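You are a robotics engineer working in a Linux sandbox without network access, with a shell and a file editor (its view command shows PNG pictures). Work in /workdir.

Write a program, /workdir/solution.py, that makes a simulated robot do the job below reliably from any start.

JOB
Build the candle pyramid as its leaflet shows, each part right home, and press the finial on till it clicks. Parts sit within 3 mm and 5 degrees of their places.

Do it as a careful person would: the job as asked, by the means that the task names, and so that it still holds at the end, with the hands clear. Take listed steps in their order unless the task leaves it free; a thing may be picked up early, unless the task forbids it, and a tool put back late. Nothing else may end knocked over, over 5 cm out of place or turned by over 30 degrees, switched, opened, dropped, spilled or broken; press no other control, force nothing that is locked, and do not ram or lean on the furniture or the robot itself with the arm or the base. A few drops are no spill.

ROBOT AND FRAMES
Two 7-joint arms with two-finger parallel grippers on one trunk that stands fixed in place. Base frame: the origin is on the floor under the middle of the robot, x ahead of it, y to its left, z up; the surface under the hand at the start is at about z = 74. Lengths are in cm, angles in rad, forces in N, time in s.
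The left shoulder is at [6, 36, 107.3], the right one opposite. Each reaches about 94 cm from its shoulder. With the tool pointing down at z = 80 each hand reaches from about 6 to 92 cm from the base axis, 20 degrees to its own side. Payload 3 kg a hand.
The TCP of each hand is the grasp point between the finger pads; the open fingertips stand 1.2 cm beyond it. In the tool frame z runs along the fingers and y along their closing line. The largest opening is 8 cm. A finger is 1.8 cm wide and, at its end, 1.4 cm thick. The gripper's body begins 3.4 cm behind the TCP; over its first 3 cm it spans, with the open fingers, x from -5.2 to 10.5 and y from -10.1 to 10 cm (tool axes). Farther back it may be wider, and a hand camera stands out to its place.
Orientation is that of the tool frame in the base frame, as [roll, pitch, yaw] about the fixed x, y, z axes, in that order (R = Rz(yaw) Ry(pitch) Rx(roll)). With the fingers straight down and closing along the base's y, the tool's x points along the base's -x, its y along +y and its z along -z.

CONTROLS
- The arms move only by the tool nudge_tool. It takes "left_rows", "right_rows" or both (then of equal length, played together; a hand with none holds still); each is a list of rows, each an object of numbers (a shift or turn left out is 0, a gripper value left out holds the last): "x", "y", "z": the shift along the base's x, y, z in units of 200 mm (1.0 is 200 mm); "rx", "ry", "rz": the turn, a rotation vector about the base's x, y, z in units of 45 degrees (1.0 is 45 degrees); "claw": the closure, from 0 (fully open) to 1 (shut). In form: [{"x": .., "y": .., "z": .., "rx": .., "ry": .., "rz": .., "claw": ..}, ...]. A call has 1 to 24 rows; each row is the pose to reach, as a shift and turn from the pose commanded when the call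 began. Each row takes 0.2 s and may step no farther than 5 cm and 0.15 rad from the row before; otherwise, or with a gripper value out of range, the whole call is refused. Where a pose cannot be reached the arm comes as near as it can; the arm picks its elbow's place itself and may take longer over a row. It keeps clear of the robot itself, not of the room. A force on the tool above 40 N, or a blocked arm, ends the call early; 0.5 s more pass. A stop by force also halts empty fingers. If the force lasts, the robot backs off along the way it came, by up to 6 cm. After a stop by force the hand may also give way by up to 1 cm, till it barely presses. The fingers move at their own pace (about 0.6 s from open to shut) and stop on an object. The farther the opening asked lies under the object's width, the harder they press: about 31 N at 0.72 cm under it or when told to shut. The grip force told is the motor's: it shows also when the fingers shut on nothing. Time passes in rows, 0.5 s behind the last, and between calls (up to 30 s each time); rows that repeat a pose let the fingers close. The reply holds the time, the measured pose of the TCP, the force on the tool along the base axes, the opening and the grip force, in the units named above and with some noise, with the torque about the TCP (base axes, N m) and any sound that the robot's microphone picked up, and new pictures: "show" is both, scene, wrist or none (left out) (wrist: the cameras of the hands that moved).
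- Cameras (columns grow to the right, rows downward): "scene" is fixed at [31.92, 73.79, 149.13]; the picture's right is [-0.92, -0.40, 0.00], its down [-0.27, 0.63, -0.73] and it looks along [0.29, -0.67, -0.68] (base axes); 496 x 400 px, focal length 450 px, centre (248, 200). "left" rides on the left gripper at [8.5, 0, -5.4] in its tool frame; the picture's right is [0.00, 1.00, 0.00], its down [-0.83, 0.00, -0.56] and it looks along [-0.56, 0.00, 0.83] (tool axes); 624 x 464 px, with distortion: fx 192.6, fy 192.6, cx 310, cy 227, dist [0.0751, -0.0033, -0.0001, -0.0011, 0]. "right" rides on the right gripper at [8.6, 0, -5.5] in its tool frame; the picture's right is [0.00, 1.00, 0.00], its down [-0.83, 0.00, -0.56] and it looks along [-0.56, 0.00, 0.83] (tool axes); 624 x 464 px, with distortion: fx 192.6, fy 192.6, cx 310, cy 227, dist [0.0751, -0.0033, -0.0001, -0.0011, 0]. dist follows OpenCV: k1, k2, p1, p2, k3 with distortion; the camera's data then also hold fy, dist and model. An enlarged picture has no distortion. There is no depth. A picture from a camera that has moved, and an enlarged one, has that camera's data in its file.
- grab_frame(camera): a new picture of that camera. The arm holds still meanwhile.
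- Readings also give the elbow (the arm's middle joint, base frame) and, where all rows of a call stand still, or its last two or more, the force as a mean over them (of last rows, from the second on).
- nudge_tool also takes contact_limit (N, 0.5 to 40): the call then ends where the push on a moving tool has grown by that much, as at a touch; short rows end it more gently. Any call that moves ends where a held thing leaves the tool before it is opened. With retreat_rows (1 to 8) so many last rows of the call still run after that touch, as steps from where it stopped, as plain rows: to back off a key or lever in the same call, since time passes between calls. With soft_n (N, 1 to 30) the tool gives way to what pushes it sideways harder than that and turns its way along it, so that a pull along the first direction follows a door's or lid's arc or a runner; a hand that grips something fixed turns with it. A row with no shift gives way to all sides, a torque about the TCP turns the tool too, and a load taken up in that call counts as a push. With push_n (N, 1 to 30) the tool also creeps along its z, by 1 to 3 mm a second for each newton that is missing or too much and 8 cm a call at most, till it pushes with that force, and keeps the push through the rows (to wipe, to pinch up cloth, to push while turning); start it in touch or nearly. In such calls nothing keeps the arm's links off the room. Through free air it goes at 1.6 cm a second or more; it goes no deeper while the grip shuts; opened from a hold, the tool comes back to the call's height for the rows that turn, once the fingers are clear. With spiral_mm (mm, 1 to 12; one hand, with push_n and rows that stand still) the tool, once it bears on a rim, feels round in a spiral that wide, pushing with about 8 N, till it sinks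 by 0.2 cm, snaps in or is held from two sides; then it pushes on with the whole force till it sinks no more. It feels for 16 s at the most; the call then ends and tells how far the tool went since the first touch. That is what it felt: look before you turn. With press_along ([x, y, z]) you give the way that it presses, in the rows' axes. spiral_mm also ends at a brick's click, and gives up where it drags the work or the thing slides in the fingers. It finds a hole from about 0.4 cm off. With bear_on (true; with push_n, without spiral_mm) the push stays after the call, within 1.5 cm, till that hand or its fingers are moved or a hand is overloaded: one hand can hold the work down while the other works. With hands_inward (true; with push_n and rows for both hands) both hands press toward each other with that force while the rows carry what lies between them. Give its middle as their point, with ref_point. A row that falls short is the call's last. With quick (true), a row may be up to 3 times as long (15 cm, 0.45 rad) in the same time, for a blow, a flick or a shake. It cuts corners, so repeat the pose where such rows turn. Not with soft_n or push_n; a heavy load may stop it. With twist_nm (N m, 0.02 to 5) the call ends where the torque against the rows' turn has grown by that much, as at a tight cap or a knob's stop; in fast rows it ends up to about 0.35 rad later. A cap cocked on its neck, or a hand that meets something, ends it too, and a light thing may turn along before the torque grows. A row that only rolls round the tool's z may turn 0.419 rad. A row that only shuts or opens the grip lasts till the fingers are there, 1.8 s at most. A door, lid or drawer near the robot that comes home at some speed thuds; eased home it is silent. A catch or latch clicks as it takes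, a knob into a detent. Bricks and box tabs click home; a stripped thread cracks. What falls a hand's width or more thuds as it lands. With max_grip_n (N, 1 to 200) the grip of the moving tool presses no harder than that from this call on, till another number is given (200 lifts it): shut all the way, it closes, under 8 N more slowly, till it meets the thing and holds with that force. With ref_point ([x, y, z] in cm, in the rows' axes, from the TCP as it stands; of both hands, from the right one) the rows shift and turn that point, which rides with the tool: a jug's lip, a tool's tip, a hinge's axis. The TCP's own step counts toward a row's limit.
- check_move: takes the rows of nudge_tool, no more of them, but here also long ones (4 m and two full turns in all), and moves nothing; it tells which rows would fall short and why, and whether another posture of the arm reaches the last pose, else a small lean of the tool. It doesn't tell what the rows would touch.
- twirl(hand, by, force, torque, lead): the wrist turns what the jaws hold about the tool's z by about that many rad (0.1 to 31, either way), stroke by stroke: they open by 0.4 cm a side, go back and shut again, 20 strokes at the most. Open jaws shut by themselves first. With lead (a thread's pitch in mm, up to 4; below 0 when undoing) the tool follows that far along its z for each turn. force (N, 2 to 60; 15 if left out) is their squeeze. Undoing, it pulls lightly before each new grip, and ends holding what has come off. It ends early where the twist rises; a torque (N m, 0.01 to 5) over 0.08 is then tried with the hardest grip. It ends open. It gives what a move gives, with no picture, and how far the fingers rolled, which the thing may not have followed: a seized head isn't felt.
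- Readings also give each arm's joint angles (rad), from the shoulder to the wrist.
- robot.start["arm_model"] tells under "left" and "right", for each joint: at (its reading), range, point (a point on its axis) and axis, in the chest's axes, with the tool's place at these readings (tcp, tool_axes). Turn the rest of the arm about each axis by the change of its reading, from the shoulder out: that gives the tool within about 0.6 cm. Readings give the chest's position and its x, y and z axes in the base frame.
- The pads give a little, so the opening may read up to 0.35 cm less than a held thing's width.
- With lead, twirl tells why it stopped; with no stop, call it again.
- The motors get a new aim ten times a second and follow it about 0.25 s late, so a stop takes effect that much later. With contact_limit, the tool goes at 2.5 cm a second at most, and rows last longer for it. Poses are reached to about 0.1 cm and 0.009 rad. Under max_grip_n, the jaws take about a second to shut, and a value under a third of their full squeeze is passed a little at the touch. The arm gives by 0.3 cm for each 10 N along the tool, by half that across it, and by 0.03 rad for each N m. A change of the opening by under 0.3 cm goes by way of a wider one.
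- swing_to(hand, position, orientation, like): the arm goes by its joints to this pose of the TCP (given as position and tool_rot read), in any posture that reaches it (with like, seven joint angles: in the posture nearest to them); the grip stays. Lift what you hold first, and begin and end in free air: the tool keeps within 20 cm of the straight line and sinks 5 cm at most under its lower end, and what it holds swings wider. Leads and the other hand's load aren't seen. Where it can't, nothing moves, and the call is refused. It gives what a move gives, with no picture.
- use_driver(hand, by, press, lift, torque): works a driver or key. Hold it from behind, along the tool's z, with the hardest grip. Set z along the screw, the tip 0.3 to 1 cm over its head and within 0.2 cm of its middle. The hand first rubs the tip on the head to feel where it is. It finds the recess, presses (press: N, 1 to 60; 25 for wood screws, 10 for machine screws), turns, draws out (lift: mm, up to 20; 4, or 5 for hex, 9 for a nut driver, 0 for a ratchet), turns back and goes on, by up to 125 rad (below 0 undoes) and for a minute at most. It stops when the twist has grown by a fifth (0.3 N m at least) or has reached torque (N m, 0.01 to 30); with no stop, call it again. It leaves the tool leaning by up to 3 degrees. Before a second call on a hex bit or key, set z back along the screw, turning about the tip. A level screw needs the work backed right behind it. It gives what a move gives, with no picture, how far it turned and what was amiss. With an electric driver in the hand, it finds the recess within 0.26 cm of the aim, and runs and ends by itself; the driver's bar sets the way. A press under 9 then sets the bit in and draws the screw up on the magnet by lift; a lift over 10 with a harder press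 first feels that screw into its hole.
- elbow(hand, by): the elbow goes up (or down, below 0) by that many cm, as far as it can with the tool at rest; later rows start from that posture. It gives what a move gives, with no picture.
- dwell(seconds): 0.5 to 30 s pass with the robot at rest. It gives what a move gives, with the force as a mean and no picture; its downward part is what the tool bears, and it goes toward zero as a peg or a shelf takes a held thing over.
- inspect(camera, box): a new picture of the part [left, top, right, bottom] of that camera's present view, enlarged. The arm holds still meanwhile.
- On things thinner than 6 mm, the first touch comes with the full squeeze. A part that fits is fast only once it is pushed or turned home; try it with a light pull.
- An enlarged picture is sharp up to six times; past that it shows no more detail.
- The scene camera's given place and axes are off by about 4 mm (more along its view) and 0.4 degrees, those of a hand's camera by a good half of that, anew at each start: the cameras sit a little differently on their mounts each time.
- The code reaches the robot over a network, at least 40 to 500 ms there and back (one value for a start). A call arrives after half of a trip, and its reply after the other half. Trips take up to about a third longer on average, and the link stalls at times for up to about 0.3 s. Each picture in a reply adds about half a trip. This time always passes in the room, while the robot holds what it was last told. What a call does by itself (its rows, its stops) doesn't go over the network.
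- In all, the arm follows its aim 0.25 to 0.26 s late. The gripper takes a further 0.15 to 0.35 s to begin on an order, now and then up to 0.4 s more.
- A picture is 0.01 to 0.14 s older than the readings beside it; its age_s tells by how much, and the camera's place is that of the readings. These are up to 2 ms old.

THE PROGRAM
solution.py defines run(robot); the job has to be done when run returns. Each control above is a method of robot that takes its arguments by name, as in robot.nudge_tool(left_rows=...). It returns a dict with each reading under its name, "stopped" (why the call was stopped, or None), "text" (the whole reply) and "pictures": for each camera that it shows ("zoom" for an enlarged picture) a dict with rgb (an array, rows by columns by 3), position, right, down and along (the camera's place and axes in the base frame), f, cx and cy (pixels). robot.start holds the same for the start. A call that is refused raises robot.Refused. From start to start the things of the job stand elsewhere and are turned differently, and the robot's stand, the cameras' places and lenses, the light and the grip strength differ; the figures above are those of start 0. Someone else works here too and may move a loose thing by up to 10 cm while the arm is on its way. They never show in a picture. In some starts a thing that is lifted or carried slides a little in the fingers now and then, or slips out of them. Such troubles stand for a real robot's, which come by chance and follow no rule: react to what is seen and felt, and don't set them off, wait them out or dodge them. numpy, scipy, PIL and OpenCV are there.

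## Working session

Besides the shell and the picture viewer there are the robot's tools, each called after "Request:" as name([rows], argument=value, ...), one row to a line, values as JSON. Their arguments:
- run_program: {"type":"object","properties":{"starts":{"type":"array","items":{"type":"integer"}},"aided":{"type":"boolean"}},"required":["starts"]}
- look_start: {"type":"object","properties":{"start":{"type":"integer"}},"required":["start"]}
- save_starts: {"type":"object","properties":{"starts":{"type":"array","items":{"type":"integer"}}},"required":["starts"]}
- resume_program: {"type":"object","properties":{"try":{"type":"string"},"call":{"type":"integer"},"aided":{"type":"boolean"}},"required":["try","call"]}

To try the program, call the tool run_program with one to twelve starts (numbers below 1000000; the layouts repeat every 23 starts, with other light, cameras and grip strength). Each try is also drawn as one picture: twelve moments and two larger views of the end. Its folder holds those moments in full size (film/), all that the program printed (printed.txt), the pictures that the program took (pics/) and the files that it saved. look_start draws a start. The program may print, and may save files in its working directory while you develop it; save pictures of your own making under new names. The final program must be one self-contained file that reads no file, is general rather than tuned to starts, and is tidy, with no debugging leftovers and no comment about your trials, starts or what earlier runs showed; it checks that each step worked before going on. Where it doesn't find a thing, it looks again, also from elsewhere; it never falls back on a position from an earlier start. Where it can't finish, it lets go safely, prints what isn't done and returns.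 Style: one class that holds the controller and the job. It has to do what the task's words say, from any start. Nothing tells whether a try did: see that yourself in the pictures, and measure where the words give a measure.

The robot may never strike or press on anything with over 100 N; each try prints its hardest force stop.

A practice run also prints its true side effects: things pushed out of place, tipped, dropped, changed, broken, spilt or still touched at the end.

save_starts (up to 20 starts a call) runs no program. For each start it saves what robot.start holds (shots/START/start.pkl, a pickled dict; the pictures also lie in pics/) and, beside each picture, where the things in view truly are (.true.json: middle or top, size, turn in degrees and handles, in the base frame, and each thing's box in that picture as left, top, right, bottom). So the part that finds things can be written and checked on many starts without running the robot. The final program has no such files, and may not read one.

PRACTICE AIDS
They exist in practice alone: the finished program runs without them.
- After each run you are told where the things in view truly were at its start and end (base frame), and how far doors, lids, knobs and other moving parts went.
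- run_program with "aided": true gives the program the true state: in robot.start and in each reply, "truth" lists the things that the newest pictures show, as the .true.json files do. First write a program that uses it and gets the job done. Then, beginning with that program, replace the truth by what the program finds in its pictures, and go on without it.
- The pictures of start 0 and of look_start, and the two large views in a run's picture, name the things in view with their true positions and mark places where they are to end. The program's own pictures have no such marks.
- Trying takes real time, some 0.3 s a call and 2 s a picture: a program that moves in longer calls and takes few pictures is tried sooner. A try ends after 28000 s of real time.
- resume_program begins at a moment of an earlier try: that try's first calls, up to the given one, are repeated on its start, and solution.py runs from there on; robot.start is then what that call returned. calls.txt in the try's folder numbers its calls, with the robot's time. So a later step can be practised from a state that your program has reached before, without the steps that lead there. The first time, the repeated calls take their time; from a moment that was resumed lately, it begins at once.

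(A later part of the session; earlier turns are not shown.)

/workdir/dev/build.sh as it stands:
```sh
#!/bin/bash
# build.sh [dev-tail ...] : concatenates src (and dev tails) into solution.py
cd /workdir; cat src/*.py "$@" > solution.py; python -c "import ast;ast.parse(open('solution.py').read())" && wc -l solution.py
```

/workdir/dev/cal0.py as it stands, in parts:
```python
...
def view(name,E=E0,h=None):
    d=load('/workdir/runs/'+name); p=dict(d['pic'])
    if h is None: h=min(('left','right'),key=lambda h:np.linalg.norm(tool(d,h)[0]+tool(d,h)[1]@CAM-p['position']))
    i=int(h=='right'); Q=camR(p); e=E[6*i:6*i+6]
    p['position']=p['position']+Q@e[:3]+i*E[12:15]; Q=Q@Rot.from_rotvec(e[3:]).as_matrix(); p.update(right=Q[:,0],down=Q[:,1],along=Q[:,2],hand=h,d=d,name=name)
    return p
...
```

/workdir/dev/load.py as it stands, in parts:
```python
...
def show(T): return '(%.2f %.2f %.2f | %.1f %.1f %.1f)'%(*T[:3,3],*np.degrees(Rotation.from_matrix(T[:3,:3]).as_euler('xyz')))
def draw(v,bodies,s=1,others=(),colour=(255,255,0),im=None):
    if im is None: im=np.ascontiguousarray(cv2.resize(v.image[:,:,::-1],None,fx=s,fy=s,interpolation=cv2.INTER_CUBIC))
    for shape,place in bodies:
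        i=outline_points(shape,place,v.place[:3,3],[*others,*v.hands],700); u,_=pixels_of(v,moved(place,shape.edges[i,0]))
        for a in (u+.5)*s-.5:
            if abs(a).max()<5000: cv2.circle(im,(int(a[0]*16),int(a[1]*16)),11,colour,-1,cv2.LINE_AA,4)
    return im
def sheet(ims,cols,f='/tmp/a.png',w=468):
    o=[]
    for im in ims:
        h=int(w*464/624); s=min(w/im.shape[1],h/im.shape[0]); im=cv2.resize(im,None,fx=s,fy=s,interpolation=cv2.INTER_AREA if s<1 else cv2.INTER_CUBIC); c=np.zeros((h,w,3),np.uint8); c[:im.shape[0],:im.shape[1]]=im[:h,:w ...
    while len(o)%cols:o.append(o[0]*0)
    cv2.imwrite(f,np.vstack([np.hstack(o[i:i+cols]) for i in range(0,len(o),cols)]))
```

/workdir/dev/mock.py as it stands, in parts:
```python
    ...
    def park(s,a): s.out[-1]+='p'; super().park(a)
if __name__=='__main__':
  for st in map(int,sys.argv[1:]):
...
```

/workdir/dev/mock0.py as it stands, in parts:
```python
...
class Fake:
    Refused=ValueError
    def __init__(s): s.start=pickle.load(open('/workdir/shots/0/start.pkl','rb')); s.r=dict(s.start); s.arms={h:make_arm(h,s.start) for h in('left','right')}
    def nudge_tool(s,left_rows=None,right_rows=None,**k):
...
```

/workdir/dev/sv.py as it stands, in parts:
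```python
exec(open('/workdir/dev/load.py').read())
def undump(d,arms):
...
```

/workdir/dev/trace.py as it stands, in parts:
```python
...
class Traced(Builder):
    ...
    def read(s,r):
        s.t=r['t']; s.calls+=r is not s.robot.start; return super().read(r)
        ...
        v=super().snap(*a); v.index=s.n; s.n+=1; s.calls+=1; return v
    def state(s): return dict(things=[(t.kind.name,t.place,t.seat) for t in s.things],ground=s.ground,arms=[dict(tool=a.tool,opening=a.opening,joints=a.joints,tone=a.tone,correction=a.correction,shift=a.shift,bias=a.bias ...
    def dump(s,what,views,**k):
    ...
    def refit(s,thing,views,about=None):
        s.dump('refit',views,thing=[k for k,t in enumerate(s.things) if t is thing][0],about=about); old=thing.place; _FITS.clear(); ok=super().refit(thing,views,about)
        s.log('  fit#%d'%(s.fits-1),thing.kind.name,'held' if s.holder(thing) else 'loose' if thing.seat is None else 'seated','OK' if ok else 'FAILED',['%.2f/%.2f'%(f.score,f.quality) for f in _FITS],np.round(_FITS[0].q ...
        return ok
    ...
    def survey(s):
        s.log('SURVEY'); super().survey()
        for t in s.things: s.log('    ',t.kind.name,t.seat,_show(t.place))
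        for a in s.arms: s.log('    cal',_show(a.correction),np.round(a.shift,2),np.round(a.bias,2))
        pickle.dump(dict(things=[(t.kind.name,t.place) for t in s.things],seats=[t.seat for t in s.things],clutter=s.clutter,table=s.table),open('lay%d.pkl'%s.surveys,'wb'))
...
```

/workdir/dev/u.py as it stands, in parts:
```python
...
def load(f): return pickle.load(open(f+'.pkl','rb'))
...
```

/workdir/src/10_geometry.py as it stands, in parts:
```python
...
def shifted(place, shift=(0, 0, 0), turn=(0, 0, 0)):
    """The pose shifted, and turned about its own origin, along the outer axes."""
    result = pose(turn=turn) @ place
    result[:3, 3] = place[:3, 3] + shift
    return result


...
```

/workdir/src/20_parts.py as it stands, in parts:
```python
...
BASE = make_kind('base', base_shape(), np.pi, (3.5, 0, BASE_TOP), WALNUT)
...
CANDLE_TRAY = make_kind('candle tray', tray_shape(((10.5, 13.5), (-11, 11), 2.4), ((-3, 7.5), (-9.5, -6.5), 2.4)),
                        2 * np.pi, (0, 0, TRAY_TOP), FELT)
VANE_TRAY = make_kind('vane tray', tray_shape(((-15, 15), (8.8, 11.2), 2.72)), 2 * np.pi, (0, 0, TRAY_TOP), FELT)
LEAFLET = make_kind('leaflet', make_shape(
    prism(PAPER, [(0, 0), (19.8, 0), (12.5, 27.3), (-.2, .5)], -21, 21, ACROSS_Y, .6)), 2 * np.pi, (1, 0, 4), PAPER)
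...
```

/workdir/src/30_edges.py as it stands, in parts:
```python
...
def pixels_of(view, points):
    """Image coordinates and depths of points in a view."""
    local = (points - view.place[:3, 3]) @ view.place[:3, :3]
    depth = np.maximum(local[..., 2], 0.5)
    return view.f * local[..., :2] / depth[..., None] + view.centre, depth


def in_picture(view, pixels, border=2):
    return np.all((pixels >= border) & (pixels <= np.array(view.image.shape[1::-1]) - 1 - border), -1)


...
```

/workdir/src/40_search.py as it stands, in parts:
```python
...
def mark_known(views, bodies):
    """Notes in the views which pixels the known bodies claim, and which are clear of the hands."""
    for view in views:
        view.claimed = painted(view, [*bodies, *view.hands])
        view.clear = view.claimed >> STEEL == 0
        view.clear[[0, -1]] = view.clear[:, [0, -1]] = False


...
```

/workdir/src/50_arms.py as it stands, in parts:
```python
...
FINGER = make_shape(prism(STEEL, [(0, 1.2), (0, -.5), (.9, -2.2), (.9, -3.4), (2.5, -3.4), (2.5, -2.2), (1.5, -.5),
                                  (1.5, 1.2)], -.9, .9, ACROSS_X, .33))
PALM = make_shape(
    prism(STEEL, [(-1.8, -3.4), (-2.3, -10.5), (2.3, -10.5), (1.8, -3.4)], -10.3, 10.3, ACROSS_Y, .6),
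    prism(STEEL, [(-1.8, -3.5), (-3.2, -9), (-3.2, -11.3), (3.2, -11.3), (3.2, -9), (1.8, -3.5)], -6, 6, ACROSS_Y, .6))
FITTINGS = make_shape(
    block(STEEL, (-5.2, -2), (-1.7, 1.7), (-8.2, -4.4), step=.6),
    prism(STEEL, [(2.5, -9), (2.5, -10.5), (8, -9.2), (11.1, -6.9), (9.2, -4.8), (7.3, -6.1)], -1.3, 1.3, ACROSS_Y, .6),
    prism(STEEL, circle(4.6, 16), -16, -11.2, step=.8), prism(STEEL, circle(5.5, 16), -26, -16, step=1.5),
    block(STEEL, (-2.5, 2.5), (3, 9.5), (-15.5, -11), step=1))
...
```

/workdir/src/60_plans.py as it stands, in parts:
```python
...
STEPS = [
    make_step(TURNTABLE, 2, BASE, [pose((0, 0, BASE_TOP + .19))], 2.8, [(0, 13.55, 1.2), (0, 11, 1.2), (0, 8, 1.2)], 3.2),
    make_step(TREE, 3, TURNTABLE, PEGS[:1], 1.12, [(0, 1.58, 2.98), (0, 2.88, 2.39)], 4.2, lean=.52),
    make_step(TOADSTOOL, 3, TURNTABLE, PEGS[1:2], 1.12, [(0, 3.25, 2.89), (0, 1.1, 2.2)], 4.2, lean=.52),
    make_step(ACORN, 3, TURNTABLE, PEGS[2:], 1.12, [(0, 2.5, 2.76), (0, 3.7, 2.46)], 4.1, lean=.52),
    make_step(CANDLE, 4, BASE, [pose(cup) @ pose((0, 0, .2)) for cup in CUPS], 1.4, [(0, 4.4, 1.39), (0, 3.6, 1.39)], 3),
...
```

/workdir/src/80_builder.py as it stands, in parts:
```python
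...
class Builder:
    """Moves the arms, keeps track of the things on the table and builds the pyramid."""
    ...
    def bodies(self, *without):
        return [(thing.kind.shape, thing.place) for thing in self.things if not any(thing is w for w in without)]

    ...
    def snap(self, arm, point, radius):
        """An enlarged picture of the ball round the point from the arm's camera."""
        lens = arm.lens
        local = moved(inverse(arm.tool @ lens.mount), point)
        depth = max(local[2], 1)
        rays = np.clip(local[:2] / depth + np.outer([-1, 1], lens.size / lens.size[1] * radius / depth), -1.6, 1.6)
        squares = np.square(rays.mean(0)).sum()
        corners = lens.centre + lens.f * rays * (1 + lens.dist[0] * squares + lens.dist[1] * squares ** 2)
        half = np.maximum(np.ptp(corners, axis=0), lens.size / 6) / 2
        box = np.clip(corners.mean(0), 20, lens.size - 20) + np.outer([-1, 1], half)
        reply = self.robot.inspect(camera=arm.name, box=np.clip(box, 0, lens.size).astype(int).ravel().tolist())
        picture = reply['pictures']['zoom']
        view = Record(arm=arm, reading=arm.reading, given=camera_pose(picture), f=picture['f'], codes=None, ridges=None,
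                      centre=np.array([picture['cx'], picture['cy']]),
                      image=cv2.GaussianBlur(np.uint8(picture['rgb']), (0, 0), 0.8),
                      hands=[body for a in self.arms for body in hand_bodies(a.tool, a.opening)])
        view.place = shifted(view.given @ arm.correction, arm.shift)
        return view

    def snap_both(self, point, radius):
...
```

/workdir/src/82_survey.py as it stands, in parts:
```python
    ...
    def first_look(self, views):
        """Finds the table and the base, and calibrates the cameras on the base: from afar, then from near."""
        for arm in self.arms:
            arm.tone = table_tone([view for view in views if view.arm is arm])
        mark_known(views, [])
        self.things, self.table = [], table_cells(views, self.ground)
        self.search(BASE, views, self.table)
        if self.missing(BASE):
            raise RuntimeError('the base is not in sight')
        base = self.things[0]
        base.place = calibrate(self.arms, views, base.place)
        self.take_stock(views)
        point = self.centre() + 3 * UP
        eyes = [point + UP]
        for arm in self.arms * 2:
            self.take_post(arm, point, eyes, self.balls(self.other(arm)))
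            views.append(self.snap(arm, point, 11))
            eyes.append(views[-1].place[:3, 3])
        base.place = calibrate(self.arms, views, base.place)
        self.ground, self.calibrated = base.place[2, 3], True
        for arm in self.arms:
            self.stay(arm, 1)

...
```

Request:
run_program(starts=[14,16,1,2])

```text
start 14: the program ran to its end; ended at 65 s after 28 calls; force stops 0; side effects: none; picture: runs/015_start14/film.png
truly, at the start (base frame, cm): pyramid base middle [66.0, 5.0, 76.6], turned -90.0 degrees; turntable middle [63.6, 36.3, 83.4], turned 154.0 degrees; wooden fir tree middle [54.8, 49.8, 77.0], turned 107.0 degrees; wooden toadstool middle [49.4, 27.7, 77.2], turned 139.0 degrees; wooden acorn middle [48.9, 16.5, 76.6], turned -13.0 degrees; candle middle [76.0, 41.0, 78.1], turned -90.0 degrees; candle middle [76.0, 35.5, 78.1], turned -90.0 degrees; candle middle [76.0, 30.0, 78.1], turned -90.0 degrees; candle middle [76.0, 24.5, 78.1], turned -90.0 degrees; turned pillar middle [63.5, 24.5, 81.9], turned -90.0 degrees; turned pillar middle [69.5, 24.5, 81.9], turned -90.0 degrees; bridge bar middle [60.5, -39.7, 75.4], turned 84.0 degrees; vane hub middle [76.9, -37.2, 75.6], turned -152.0 degrees; vane middle [48.3, 4.5, 74.7], turned 105.0 degrees; vane middle [46.0, -23.7, 74.7], turned 84.0 degrees; vane middle [61.8, -18.7, 76.7], turned -91.0 degrees
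truly, at the end (base frame, cm): pyramid base middle [66.0, 5.0, 76.6], turned -90.0 degrees; turntable middle [63.6, 36.3, 83.4], turned 154.0 degrees; wooden fir tree middle [54.8, 49.8, 77.0], turned 107.0 degrees; wooden toadstool middle [49.4, 27.7, 77.2], turned 139.0 degrees; wooden acorn middle [48.9, 16.5, 76.6], turned -13.0 degrees; candle middle [76.0, 41.0, 78.1], turned -90.0 degrees; candle middle [76.0, 35.5, 78.1], turned -90.0 degrees; candle middle [76.0, 30.0, 78.1], turned -90.0 degrees; candle middle [76.0, 24.5, 78.1], turned -90.0 degrees; turned pillar middle [63.5, 24.5, 81.9], turned -90.0 degrees; turned pillar middle [69.5, 24.5, 81.9], turned -90.0 degrees; bridge bar middle [60.5, -39.7, 75.4], turned 84.0 degrees; vane hub middle [76.9, -37.2, 75.6], turned -152.0 degrees; vane middle [48.3, 4.5, 74.7], turned 105.0 degrees; vane middle [46.0, -23.7, 74.7], turned 84.0 degrees; vane middle [61.8, -18.7, 76.7], turned -91.0 degrees
                                                      ~~~~~~~~~~~~~^^^^^^^^^^^^^^^^^^^
  File "solution.py", line 1481, in refit
    fit = judged_fit(kind.shape, thing.place, views, others, spreads, about)
  File "solution.py", line 1779, in judged_fit
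    f=_judged(*a,**k); _FITS.append(f); return f
  File "solution.py", line 776, in judged_fit
    fit.score = fit.quality * colour_match(shape, fit.place, views, others)
                              ~~~~~~~~~~~~^^^^^^^^^^^^^^^^^^^^^^^^^^^^^^^^^
  File "solution.py", line 763, in colour_match
    row, column, _ = read_pixels(view, moved(inverse(view.place), points))
                     ~~~~~~~~~~~^^^^^^^^^^^^^^^^^^^^^^^^^^^^^^^^^^^^^^^^^^
  File "solution.py", line 634, in read_pixels
    return row, column, view.clear[row, column]
                        ^^^^^^^^^^
AttributeError: 'types.SimpleNamespace' object has no attribute 'clear'

t 65 cpu 21

start 16: the program ran to its end; ended at 72 s after 30 calls; force stops 0; side effects: none; picture: runs/015_start16/film.png
truly, at the start (base frame, cm): pyramid base middle [64.3, 6.4, 76.6], turned 173.0 degrees; turntable middle [86.2, 19.8, 82.9], turned 175.0 degrees; wooden fir tree middle [48.4, 15.9, 77.0], turned -71.0 degrees; wooden toadstool middle [68.4, 43.9, 77.2], turned 176.0 degrees; wooden acorn middle [48.7, 25.2, 77.5], turned -74.0 degrees; candle middle [76.0, 41.0, 78.1], turned -90.0 degrees; candle middle [76.0, 35.5, 78.1], turned -90.0 degrees; candle middle [76.0, 30.0, 78.1], turned -90.0 degrees; candle middle [76.0, 24.5, 78.1], turned -90.0 degrees; turned pillar middle [63.5, 24.5, 81.9], turned -90.0 degrees; turned pillar middle [69.5, 24.5, 81.9], turned -90.0 degrees; bridge bar middle [70.9, -37.9, 75.4], turned -122.0 degrees; vane hub middle [48.6, -25.6, 75.8], turned -125.0 degrees; vane middle [47.1, -13.8, 75.2], turned 104.0 degrees; vane middle [55.8, -43.4, 74.7], turned 170.0 degrees; vane middle [61.4, -17.5, 76.7], turned -90.0 degrees
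truly, at the end (base frame, cm): pyramid base middle [64.3, 6.4, 76.6], turned 173.0 degrees; turntable middle [86.2, 19.8, 82.9], turned 175.0 degrees; wooden fir tree middle [48.4, 15.9, 77.0], turned -71.0 degrees; wooden toadstool middle [68.4, 43.9, 77.2], turned 176.0 degrees; wooden acorn middle [48.7, 25.2, 77.5], turned -74.0 degrees; candle middle [76.0, 41.0, 78.1], turned -90.0 degrees; candle middle [76.0, 35.5, 78.1], turned -90.0 degrees; candle middle [76.0, 30.0, 78.1], turned -90.0 degrees; candle middle [76.0, 24.5, 78.1], turned -90.0 degrees; turned pillar middle [63.5, 24.5, 81.9], turned -90.0 degrees; turned pillar middle [69.5, 24.5, 81.9], turned -90.0 degrees; bridge bar middle [70.9, -37.9, 75.4], turned -122.0 degrees; vane hub middle [48.6, -25.6, 75.8], turned -125.0 degrees; vane middle [47.1, -13.8, 75.2], turned 104.0 degrees; vane middle [55.8, -43.4, 74.7], turned 170.0 degrees; vane middle [61.4, -17.5, 76.7], turned -90.0 degrees
                                                      ~~~~~~~~~~~~~^^^^^^^^^^^^^^^^^^^
  File "solution.py", line 1481, in refit
    fit = judged_fit(kind.shape, thing.place, views, others, spreads, about)
  File "solution.py", line 1779, in judged_fit
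    f=_judged(*a,**k); _FITS.append(f); return f
  File "solution.py", line 776, in judged_fit
    fit.score = fit.quality * colour_match(shape, fit.place, views, others)
                              ~~~~~~~~~~~~^^^^^^^^^^^^^^^^^^^^^^^^^^^^^^^^^
  File "solution.py", line 763, in colour_match
    row, column, _ = read_pixels(view, moved(inverse(view.place), points))
                     ~~~~~~~~~~~^^^^^^^^^^^^^^^^^^^^^^^^^^^^^^^^^^^^^^^^^^
  File "solution.py", line 634, in read_pixels
    return row, column, view.clear[row, column]
                        ^^^^^^^^^^
AttributeError: 'types.SimpleNamespace' object has no attribute 'clear'

t 72 cpu 21

start 1: the program ran to its end; ended at 59 s after 28 calls; force stops 0; side effects: none; picture: runs/015_start1/film.png
truly, at the start (base frame, cm): pyramid base middle [67.2, 9.6, 76.6], turned -91.0 degrees; turntable middle [63.4, 39.2, 83.4], turned -95.0 degrees; wooden fir tree middle [47.1, 49.6, 77.0], turned -73.0 degrees; wooden toadstool middle [49.7, 17.2, 76.3], turned -28.0 degrees; wooden acorn middle [52.4, 10.3, 76.6], turned 67.0 degrees; candle middle [79.1, 46.7, 78.1], turned -92.0 degrees; candle middle [78.9, 41.2, 78.1], turned -92.0 degrees; candle middle [78.7, 35.7, 78.1], turned -92.0 degrees; candle middle [78.6, 30.2, 78.1], turned -92.0 degrees; turned pillar middle [66.1, 30.6, 81.9], turned -92.0 degrees; turned pillar middle [72.1, 30.4, 81.9], turned -92.0 degrees; bridge bar middle [70.7, -23.8, 75.6], turned 3.0 degrees; vane hub middle [57.1, -25.8, 75.8], turned -174.0 degrees; vane middle [51.6, -12.3, 76.7], turned -87.0 degrees; vane middle [56.7, -12.0, 76.7], turned -87.0 degrees; vane middle [61.9, -11.8, 76.7], turned -87.0 degrees
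truly, at the end (base frame, cm): pyramid base middle [67.2, 9.6, 76.6], turned -91.0 degrees; turntable middle [68.7, 38.8, 83.4], turned -97.0 degrees; wooden fir tree middle [47.1, 49.6, 77.0], turned -73.0 degrees; wooden toadstool middle [49.7, 17.2, 76.3], turned -28.0 degrees; wooden acorn middle [52.4, 10.3, 76.6], turned 67.0 degrees; candle middle [79.1, 46.7, 78.1], turned -92.0 degrees; candle middle [78.9, 41.2, 78.1], turned -92.0 degrees; candle middle [78.7, 35.7, 78.1], turned -92.0 degrees; candle middle [78.6, 30.2, 78.1], turned -92.0 degrees; turned pillar middle [66.1, 30.6, 81.9], turned -92.0 degrees; turned pillar middle [72.1, 30.4, 81.9], turned -92.0 degrees; bridge bar middle [70.7, -23.8, 75.6], turned 3.0 degrees; vane hub middle [57.1, -25.8, 75.8], turned -174.0 degrees; vane middle [51.6, -12.3, 76.7], turned -87.0 degrees; vane middle [56.7, -12.0, 76.7], turned -87.0 degrees; vane middle [61.9, -11.8, 76.7], turned -87.0 degrees
                                                      ~~~~~~~~~~~~~^^^^^^^^^^^^^^^^^^^
  File "solution.py", line 1481, in refit
    fit = judged_fit(kind.shape, thing.place, views, others, spreads, about)
  File "solution.py", line 1779, in judged_fit
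    f=_judged(*a,**k); _FITS.append(f); return f
  File "solution.py", line 776, in judged_fit
    fit.score = fit.quality * colour_match(shape, fit.place, views, others)
                              ~~~~~~~~~~~~^^^^^^^^^^^^^^^^^^^^^^^^^^^^^^^^^
  File "solution.py", line 763, in colour_match
    row, column, _ = read_pixels(view, moved(inverse(view.place), points))
                     ~~~~~~~~~~~^^^^^^^^^^^^^^^^^^^^^^^^^^^^^^^^^^^^^^^^^^
  File "solution.py", line 634, in read_pixels
    return row, column, view.clear[row, column]
                        ^^^^^^^^^^
AttributeError: 'types.SimpleNamespace' object has no attribute 'clear'

t 59 cpu 19

start 2: the program ran to its end; ended at 59 s after 28 calls; force stops 0; side effects: none; picture: runs/015_start2/film.png
truly, at the start (base frame, cm): pyramid base middle [64.7, 9.3, 76.6], turned -169.0 degrees; turntable middle [93.3, 25.8, 82.5], turned 150.0 degrees; wooden fir tree middle [45.1, 31.9, 77.0], turned 121.0 degrees; wooden toadstool middle [64.5, 38.1, 77.2], turned 115.0 degrees; wooden acorn middle [69.8, 40.0, 77.5], turned -37.0 degrees; candle middle [76.0, 46.0, 78.1], turned -90.0 degrees; candle middle [76.0, 40.5, 78.1], turned -90.0 degrees; candle middle [76.0, 35.0, 78.1], turned -90.0 degrees; candle middle [76.0, 29.5, 78.1], turned -90.0 degrees; turned pillar middle [63.5, 29.5, 81.9], turned -90.0 degrees; turned pillar middle [69.5, 29.5, 81.9], turned -90.0 degrees; bridge bar middle [72.9, -32.9, 75.3], turned 143.0 degrees; vane hub middle [54.7, -36.3, 74.9], turned 50.0 degrees; vane middle [51.0, -12.5, 76.7], turned -90.0 degrees; vane middle [56.2, -12.5, 76.7], turned -90.0 degrees; vane middle [61.4, -12.5, 76.7], turned -90.0 degrees
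truly, at the end (base frame, cm): pyramid base middle [64.7, 9.3, 76.6], turned -169.0 degrees; turntable middle [93.3, 25.8, 82.5], turned 150.0 degrees; wooden fir tree middle [45.1, 31.9, 77.0], turned 121.0 degrees; wooden toadstool middle [64.5, 38.1, 77.2], turned 115.0 degrees; wooden acorn middle [69.8, 40.0, 77.5], turned -37.0 degrees; candle middle [76.0, 46.0, 78.1], turned -90.0 degrees; candle middle [76.0, 40.5, 78.1], turned -90.0 degrees; candle middle [76.0, 35.0, 78.1], turned -90.0 degrees; candle middle [76.0, 29.5, 78.1], turned -90.0 degrees; turned pillar middle [63.5, 29.5, 81.9], turned -90.0 degrees; turned pillar middle [69.5, 29.5, 81.9], turned -90.0 degrees; bridge bar middle [72.9, -32.9, 75.3], turned 143.0 degrees; vane hub middle [54.7, -36.3, 74.9], turned 50.0 degrees; vane middle [51.0, -12.5, 76.7], turned -90.0 degrees; vane middle [56.2, -12.5, 76.7], turned -90.0 degrees; vane middle [61.4, -12.5, 76.7], turned -90.0 degrees
                                                      ~~~~~~~~~~~~~^^^^^^^^^^^^^^^^^^^
  File "solution.py", line 1481, in refit
    fit = judged_fit(kind.shape, thing.place, views, others, spreads, about)
  File "solution.py", line 1779, in judged_fit
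    f=_judged(*a,**k); _FITS.append(f); return f
  File "solution.py", line 776, in judged_fit
    fit.score = fit.quality * colour_match(shape, fit.place, views, others)
                              ~~~~~~~~~~~~^^^^^^^^^^^^^^^^^^^^^^^^^^^^^^^^^
  File "solution.py", line 763, in colour_match
    row, column, _ = read_pixels(view, moved(inverse(view.place), points))
                     ~~~~~~~~~~~^^^^^^^^^^^^^^^^^^^^^^^^^^^^^^^^^^^^^^^^^^
  File "solution.py", line 634, in read_pixels
    return row, column, view.clear[row, column]
                        ^^^^^^^^^^
AttributeError: 'types.SimpleNamespace' object has no attribute 'clear'

t 59 cpu 22
```

```bash
cd /workdir && python - <<'E'
def sub(f,a,b):
    s=open(f).read(); assert s.count(a)==1,(f,a,s.count(a)); open(f,'w').write(s.replace(a,b))
sub('src/80_builder.py',"        view.place = shifted(view.given @ arm.correction, arm.shift)\n","        view.place = shifted(view.given @ arm.correction, arm.shift)\n        mark_known([view], [])\n")
sub('src/82_survey.py',"        mark_known(views, [])\n        self.things, self.table","        self.things, self.table")
sub('dev/trace.py',"[-900:]","[-400:]")
E
cat dev/sv.py; cat > dev/rp.py <<'E'
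exec(open('/workdir/dev/load.py').read())
KINDS={k.name:k for k in [BASE,VANE_TRAY,CANDLE_TRAY,LEAFLET]+STEPS}
def rundir(r): return r if '/' in r else sorted(glob.glob('/workdir/runs/*_start%s'%r if '_' not in r else '/workdir/runs/%s_start%s'%tuple(r.split('_'))))[-1]
def records(r):
    f=open(rundir(r)+'/fits.pkl','rb'); o=[]
    while True:
        try: o.append(pickle.load(f))
        except Exception: return o
_st=pickle.load(open('/workdir/shots/0/start.pkl','rb'))
def restore(r,d):
    """builder + views as they were at record d"""
    b=Builder(Record(start=_st)); pics=sorted(glob.glob(rundir(r)+'/pics/*_zoom.png'),key=lambda p:int(os.path.basename(p).split('_')[0]))
    b.things=[Record(kind=KINDS[n],place=p,seat=s,aside=False) for n,p,s in d['things']]; b.ground=d['ground']
    for a,x in zip(b.arms,d['arms']):
        vars(a).update({k:x[k] for k in('tool','opening','joints','tone','correction','shift','bias')}); a.load=b.things[x['load'][0]] if x['load'] else None
        a.grip=x['grip'] and Record(tool=x['grip'][0],width=x['grip'][1],cost=0)
    vs=[Record(arm=b.arms[v['arm']=='right'],reading=v['reading'],given=v['given'],place=v['place'],f=v['f'],centre=v['centre'],codes=None,ridges=None,index=v['index'],
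        image=cv2.GaussianBlur(cv2.imread(pics[v['index']])[:,:,::-1].copy(),(0,0),.8),hands=[((FINGER,PALM,FITTINGS)[k],p) for k,p in v['hands']]) for v in d['views']]
    mark_known(vs,[]); l=sorted(glob.glob(rundir(r)+'/lay*.pkl'))
    if l: x=pickle.load(open(l[0],'rb')); b.clutter=x['clutter']; b.table=x['table']
    return b,vs
if __name__=='__main__':
    r=sys.argv[1]; R=records(r); ims=[]
    for n in map(int,sys.argv[2:]):
        d=R[n]; b,vs=restore(r,d); t=b.things[d['thing']]; old=t.place; ok=b.refit(t,vs,d['about']); print(n,t.kind.name,ok,show(old),show(t.place))
        if len(vs)>3: vs=sorted(vs,key=lambda v:-v.f/pixels_of(v,old[:3,3])[1]*in_picture(v,pixels_of(v,old[:3,3])[0]))[:2]
        for v in vs:
            im=draw(v,[(t.kind.shape,old)],1,b.bodies(t),(0,0,255)); im=draw(v,[(t.kind.shape,t.place)],1,b.bodies(t),(255,255,0),im); cv2.putText(im,'%d %s'%(n,t.kind.name),(3,20),0,.7,(0,255,255),2); ims.append(im)
    sheet(ims,min(4,len(ims)) if len(ims)>6 else min(3,len(ims)),w=468 if len(ims)>6 else 624)
E
export OMP_NUM_THREADS=1; python - <<'E'
exec(open('/workdir/dev/rp.py').read().split("if __name__")[0])
R=records('16'); b,vs=restore('16',R[1]); print(len(vs))
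b.overview=lambda:vs; b.calibrated=True; t=time.time(); b.survey(); print(time.time()-t)
for t in b.things: print(t.kind.name,t.seat,show(t.place))
E
dev/build.sh dev/trace.py
```

```text
exec(open('/workdir/dev/load.py').read())
def undump(d,arms):
    a=[a for a in arms if a.name==d['arm']][0]
    return Record(arm=a,reading=d['reading'],given=d['given'],place=d.get('place',d['given']),f=d['f'],centre=d['centre'],image=cv2.imdecode(d['png'],1),codes=None,ridges=None,hands=[((FINGER,PALM,FITTINGS)[k],p) for k,p in d['hands']])
def load_survey(st):
    d=pickle.load(open(sorted(glob.glob('/workdir/runs/*_start%d/survey.pkl'%st))[-1],'rb')); b=Builder(Record(start=d['start'])); return b,[undump(v,b.arms) for v in d['views']]
12
3.7332074642181396
base None (64.38 6.39 74.05 | -0.6 -0.7 -7.0)
vane tray None (64.03 -22.51 74.00 | -0.0 -0.0 -0.0)
candle tray None (64.03 32.56 74.00 | -0.1 0.2 0.1)
leaflet None (85.60 -27.36 75.94 | 3.2 2.3 -1.0)
turntable None (85.61 19.87 74.43 | 4.6 0.5 84.9)
candle None (75.90 41.01 75.35 | -1.2 1.7 2.1)
candle None (76.00 35.56 75.42 | -0.7 0.5 0.4)
candle None (76.03 30.06 75.39 | -0.4 0.2 -1.1)
candle None (76.07 24.53 75.42 | -0.4 0.1 -3.9)
pillar None (63.56 24.53 75.08 | -0.0 0.0 -0.3)
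pillar None (69.54 24.54 75.08 | -0.1 0.0 2.4)
bridge bar None (70.96 -37.99 74.67 | 1.8 -3.9 58.1)
vane None (61.48 -12.56 76.82 | 1.2 2.9 -90.4)
vane None (71.89 -12.55 76.77 | 1.0 2.9 -90.1)
vane None (66.64 -12.54 76.79 | -0.7 3.1 -90.0)
vane None (60.64 -44.17 75.58 | -38.5 9.2 169.9)
vane None (48.48 -18.51 76.14 | -39.5 12.5 104.3)
vane None (80.76 10.28 75.25 | -36.0 8.0 -37.7)
hub None (48.63 -25.63 74.94 | -0.4 0.2 -5.4)
fir tree None (48.53 15.86 74.08 | -0.6 -0.4 -8.4)
toadstool None (68.44 44.01 74.88 | -0.9 0.4 10.9)
acorn None (48.76 25.21 74.97 | -0.0 -0.3 -1.6)
finial None (55.51 -15.33 75.31 | -7.9 -15.1 25.4)
1836 solution.py
```

Request:
run_program(starts=[14,1])

```text
start 14: the program ran to its end; ended at 323 s after 159 calls; force stops 0; side effects: none; picture: runs/016_start14/film.png
truly, at the start (base frame, cm): pyramid base middle [66.0, 5.0, 76.6], turned -90.0 degrees; turntable middle [63.6, 36.3, 83.4], turned 154.0 degrees; wooden fir tree middle [54.8, 49.8, 77.0], turned 107.0 degrees; wooden toadstool middle [49.4, 27.7, 77.2], turned 139.0 degrees; wooden acorn middle [48.9, 16.5, 76.6], turned -13.0 degrees; candle middle [76.0, 41.0, 78.1], turned -90.0 degrees; candle middle [76.0, 35.5, 78.1], turned -90.0 degrees; candle middle [76.0, 30.0, 78.1], turned -90.0 degrees; candle middle [76.0, 24.5, 78.1], turned -90.0 degrees; turned pillar middle [63.5, 24.5, 81.9], turned -90.0 degrees; turned pillar middle [69.5, 24.5, 81.9], turned -90.0 degrees; bridge bar middle [60.5, -39.7, 75.4], turned 84.0 degrees; vane hub middle [76.9, -37.2, 75.6], turned -152.0 degrees; vane middle [48.3, 4.5, 74.7], turned 105.0 degrees; vane middle [46.0, -23.7, 74.7], turned 84.0 degrees; vane middle [61.8, -18.7, 76.7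], turned -91.0 degrees
truly, at the end (base frame, cm): pyramid base middle [66.0, 5.0, 76.6], turned -90.0 degrees; turntable middle [66.0, 5.0, 84.9], turned 151.0 degrees; wooden fir tree middle [49.8, 61.9, 75.1], turned -33.0 degrees; wooden toadstool middle [68.0, 1.6, 79.5], turned -88.0 degrees; wooden acorn middle [68.0, 8.5, 79.8], turned 89.0 degrees; candle middle [76.0, 41.0, 78.1], turned -90.0 degrees; candle middle [76.0, 35.5, 78.1], turned -90.0 degrees; candle middle [76.0, 30.0, 78.1], turned -90.0 degrees; candle middle [76.0, 24.5, 78.1], turned -90.0 degrees; turned pillar middle [63.5, 24.5, 81.9], turned -90.0 degrees; turned pillar middle [69.5, 24.5, 81.9], turned -90.0 degrees; bridge bar middle [60.5, -39.7, 75.4], turned 84.0 degrees; vane hub middle [76.9, -37.2, 75.6], turned -152.0 degrees; vane middle [48.3, 4.5, 74.7], turned 105.0 degrees; vane middle [46.0, -23.7, 74.7], turned 84.0 degrees; vane middle [61.8, -18.7, 76.7], turned -91.0 degrees
Setback: the fingers did not get a good hold of the fir tree
Setback: no fir tree is in sight
Setback: the left arm fell short of its aim
Setback: the left arm fell short of its aim
Setback: the left arm fell short of its aim
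Setback: the left arm fell short of its aim
Setback: the left arm fell short of its aim
Setback: the left arm fell short of its aim
Setback: the left arm fell short of its aim
Setback: the left arm fell short of its aim
Setback: the left arm fell short of its aim
Setback: the left arm fell short of its aim
Setback: the left arm fell short of its aim
Setback: the left arm fell short of its aim
Not done: fir tree, candle, pillar, bridge bar, hub, vane, finial.
t 323 cpu 44

start 1: the program ran to its end; ended at 260 s after 134 calls; force stops 0; side effects: pyr acorn on the floor; picture: runs/016_start1/film.png
truly, at the start (base frame, cm): pyramid base middle [67.2, 9.6, 76.6], turned -91.0 degrees; turntable middle [63.4, 39.2, 83.4], turned -95.0 degrees; wooden fir tree middle [47.1, 49.6, 77.0], turned -73.0 degrees; wooden toadstool middle [49.7, 17.2, 76.3], turned -28.0 degrees; wooden acorn middle [52.4, 10.3, 76.6], turned 67.0 degrees; candle middle [79.1, 46.7, 78.1], turned -92.0 degrees; candle middle [78.9, 41.2, 78.1], turned -92.0 degrees; candle middle [78.7, 35.7, 78.1], turned -92.0 degrees; candle middle [78.6, 30.2, 78.1], turned -92.0 degrees; turned pillar middle [66.1, 30.6, 81.9], turned -92.0 degrees; turned pillar middle [72.1, 30.4, 81.9], turned -92.0 degrees; bridge bar middle [70.7, -23.8, 75.6], turned 3.0 degrees; vane hub middle [57.1, -25.8, 75.8], turned -174.0 degrees; vane middle [51.6, -12.3, 76.7], turned -87.0 degrees; vane middle [56.7, -12.0, 76.7], turned -87.0 degrees; vane middle [61.9, -11.8, 76.7], turned -87.0 degrees
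truly, at the end (base frame, cm): pyramid base middle [67.2, 9.6, 76.6], turned -91.0 degrees; turntable middle [67.2, 9.6, 84.9], turned 74.0 degrees; wooden fir tree middle [47.1, 49.6, 77.0], turned -73.0 degrees; wooden toadstool middle [71.0, 8.5, 79.5], turned -27.0 degrees; wooden acorn middle [8.7, -59.9, 1.4], turned 170.0 degrees; candle middle [79.1, 46.7, 78.1], turned -92.0 degrees; candle middle [78.9, 41.2, 78.1], turned -92.0 degrees; candle middle [78.7, 35.7, 78.1], turned -92.0 degrees; candle middle [78.6, 30.2, 78.1], turned -92.0 degrees; turned pillar middle [66.1, 30.6, 81.9], turned -92.0 degrees; turned pillar middle [72.1, 30.4, 81.9], turned -92.0 degrees; bridge bar middle [70.7, -23.8, 75.6], turned 3.0 degrees; vane hub middle [57.1, -25.8, 75.8], turned -174.0 degrees; vane middle [51.6, -12.3, 76.7], turned -87.0 degrees; vane middle [56.7, -12.0, 76.7], turned -87.0 degrees; vane middle [61.9, -11.8, 76.7], turned -87.0 degrees
Setback: the acorn slipped out of the fingers
Setback: the left arm fell short of its aim
Setback: the left arm fell short of its aim
Setback: the left arm fell short of its aim
Setback: the left arm fell short of its aim
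Setback: the left arm fell short of its aim
Setback: the left arm fell short of its aim
Setback: the left arm fell short of its aim
Setback: the left arm fell short of its aim
Setback: the left arm fell short of its aim
Setback: the left arm fell short of its aim
Setback: the left arm fell short of its aim
Setback: the left arm fell short of its aim
Setback: the left arm fell short of its aim
Not done: fir tree, acorn, candle, pillar, bridge bar, hub, vane, finial.
t 260 cpu 40
```

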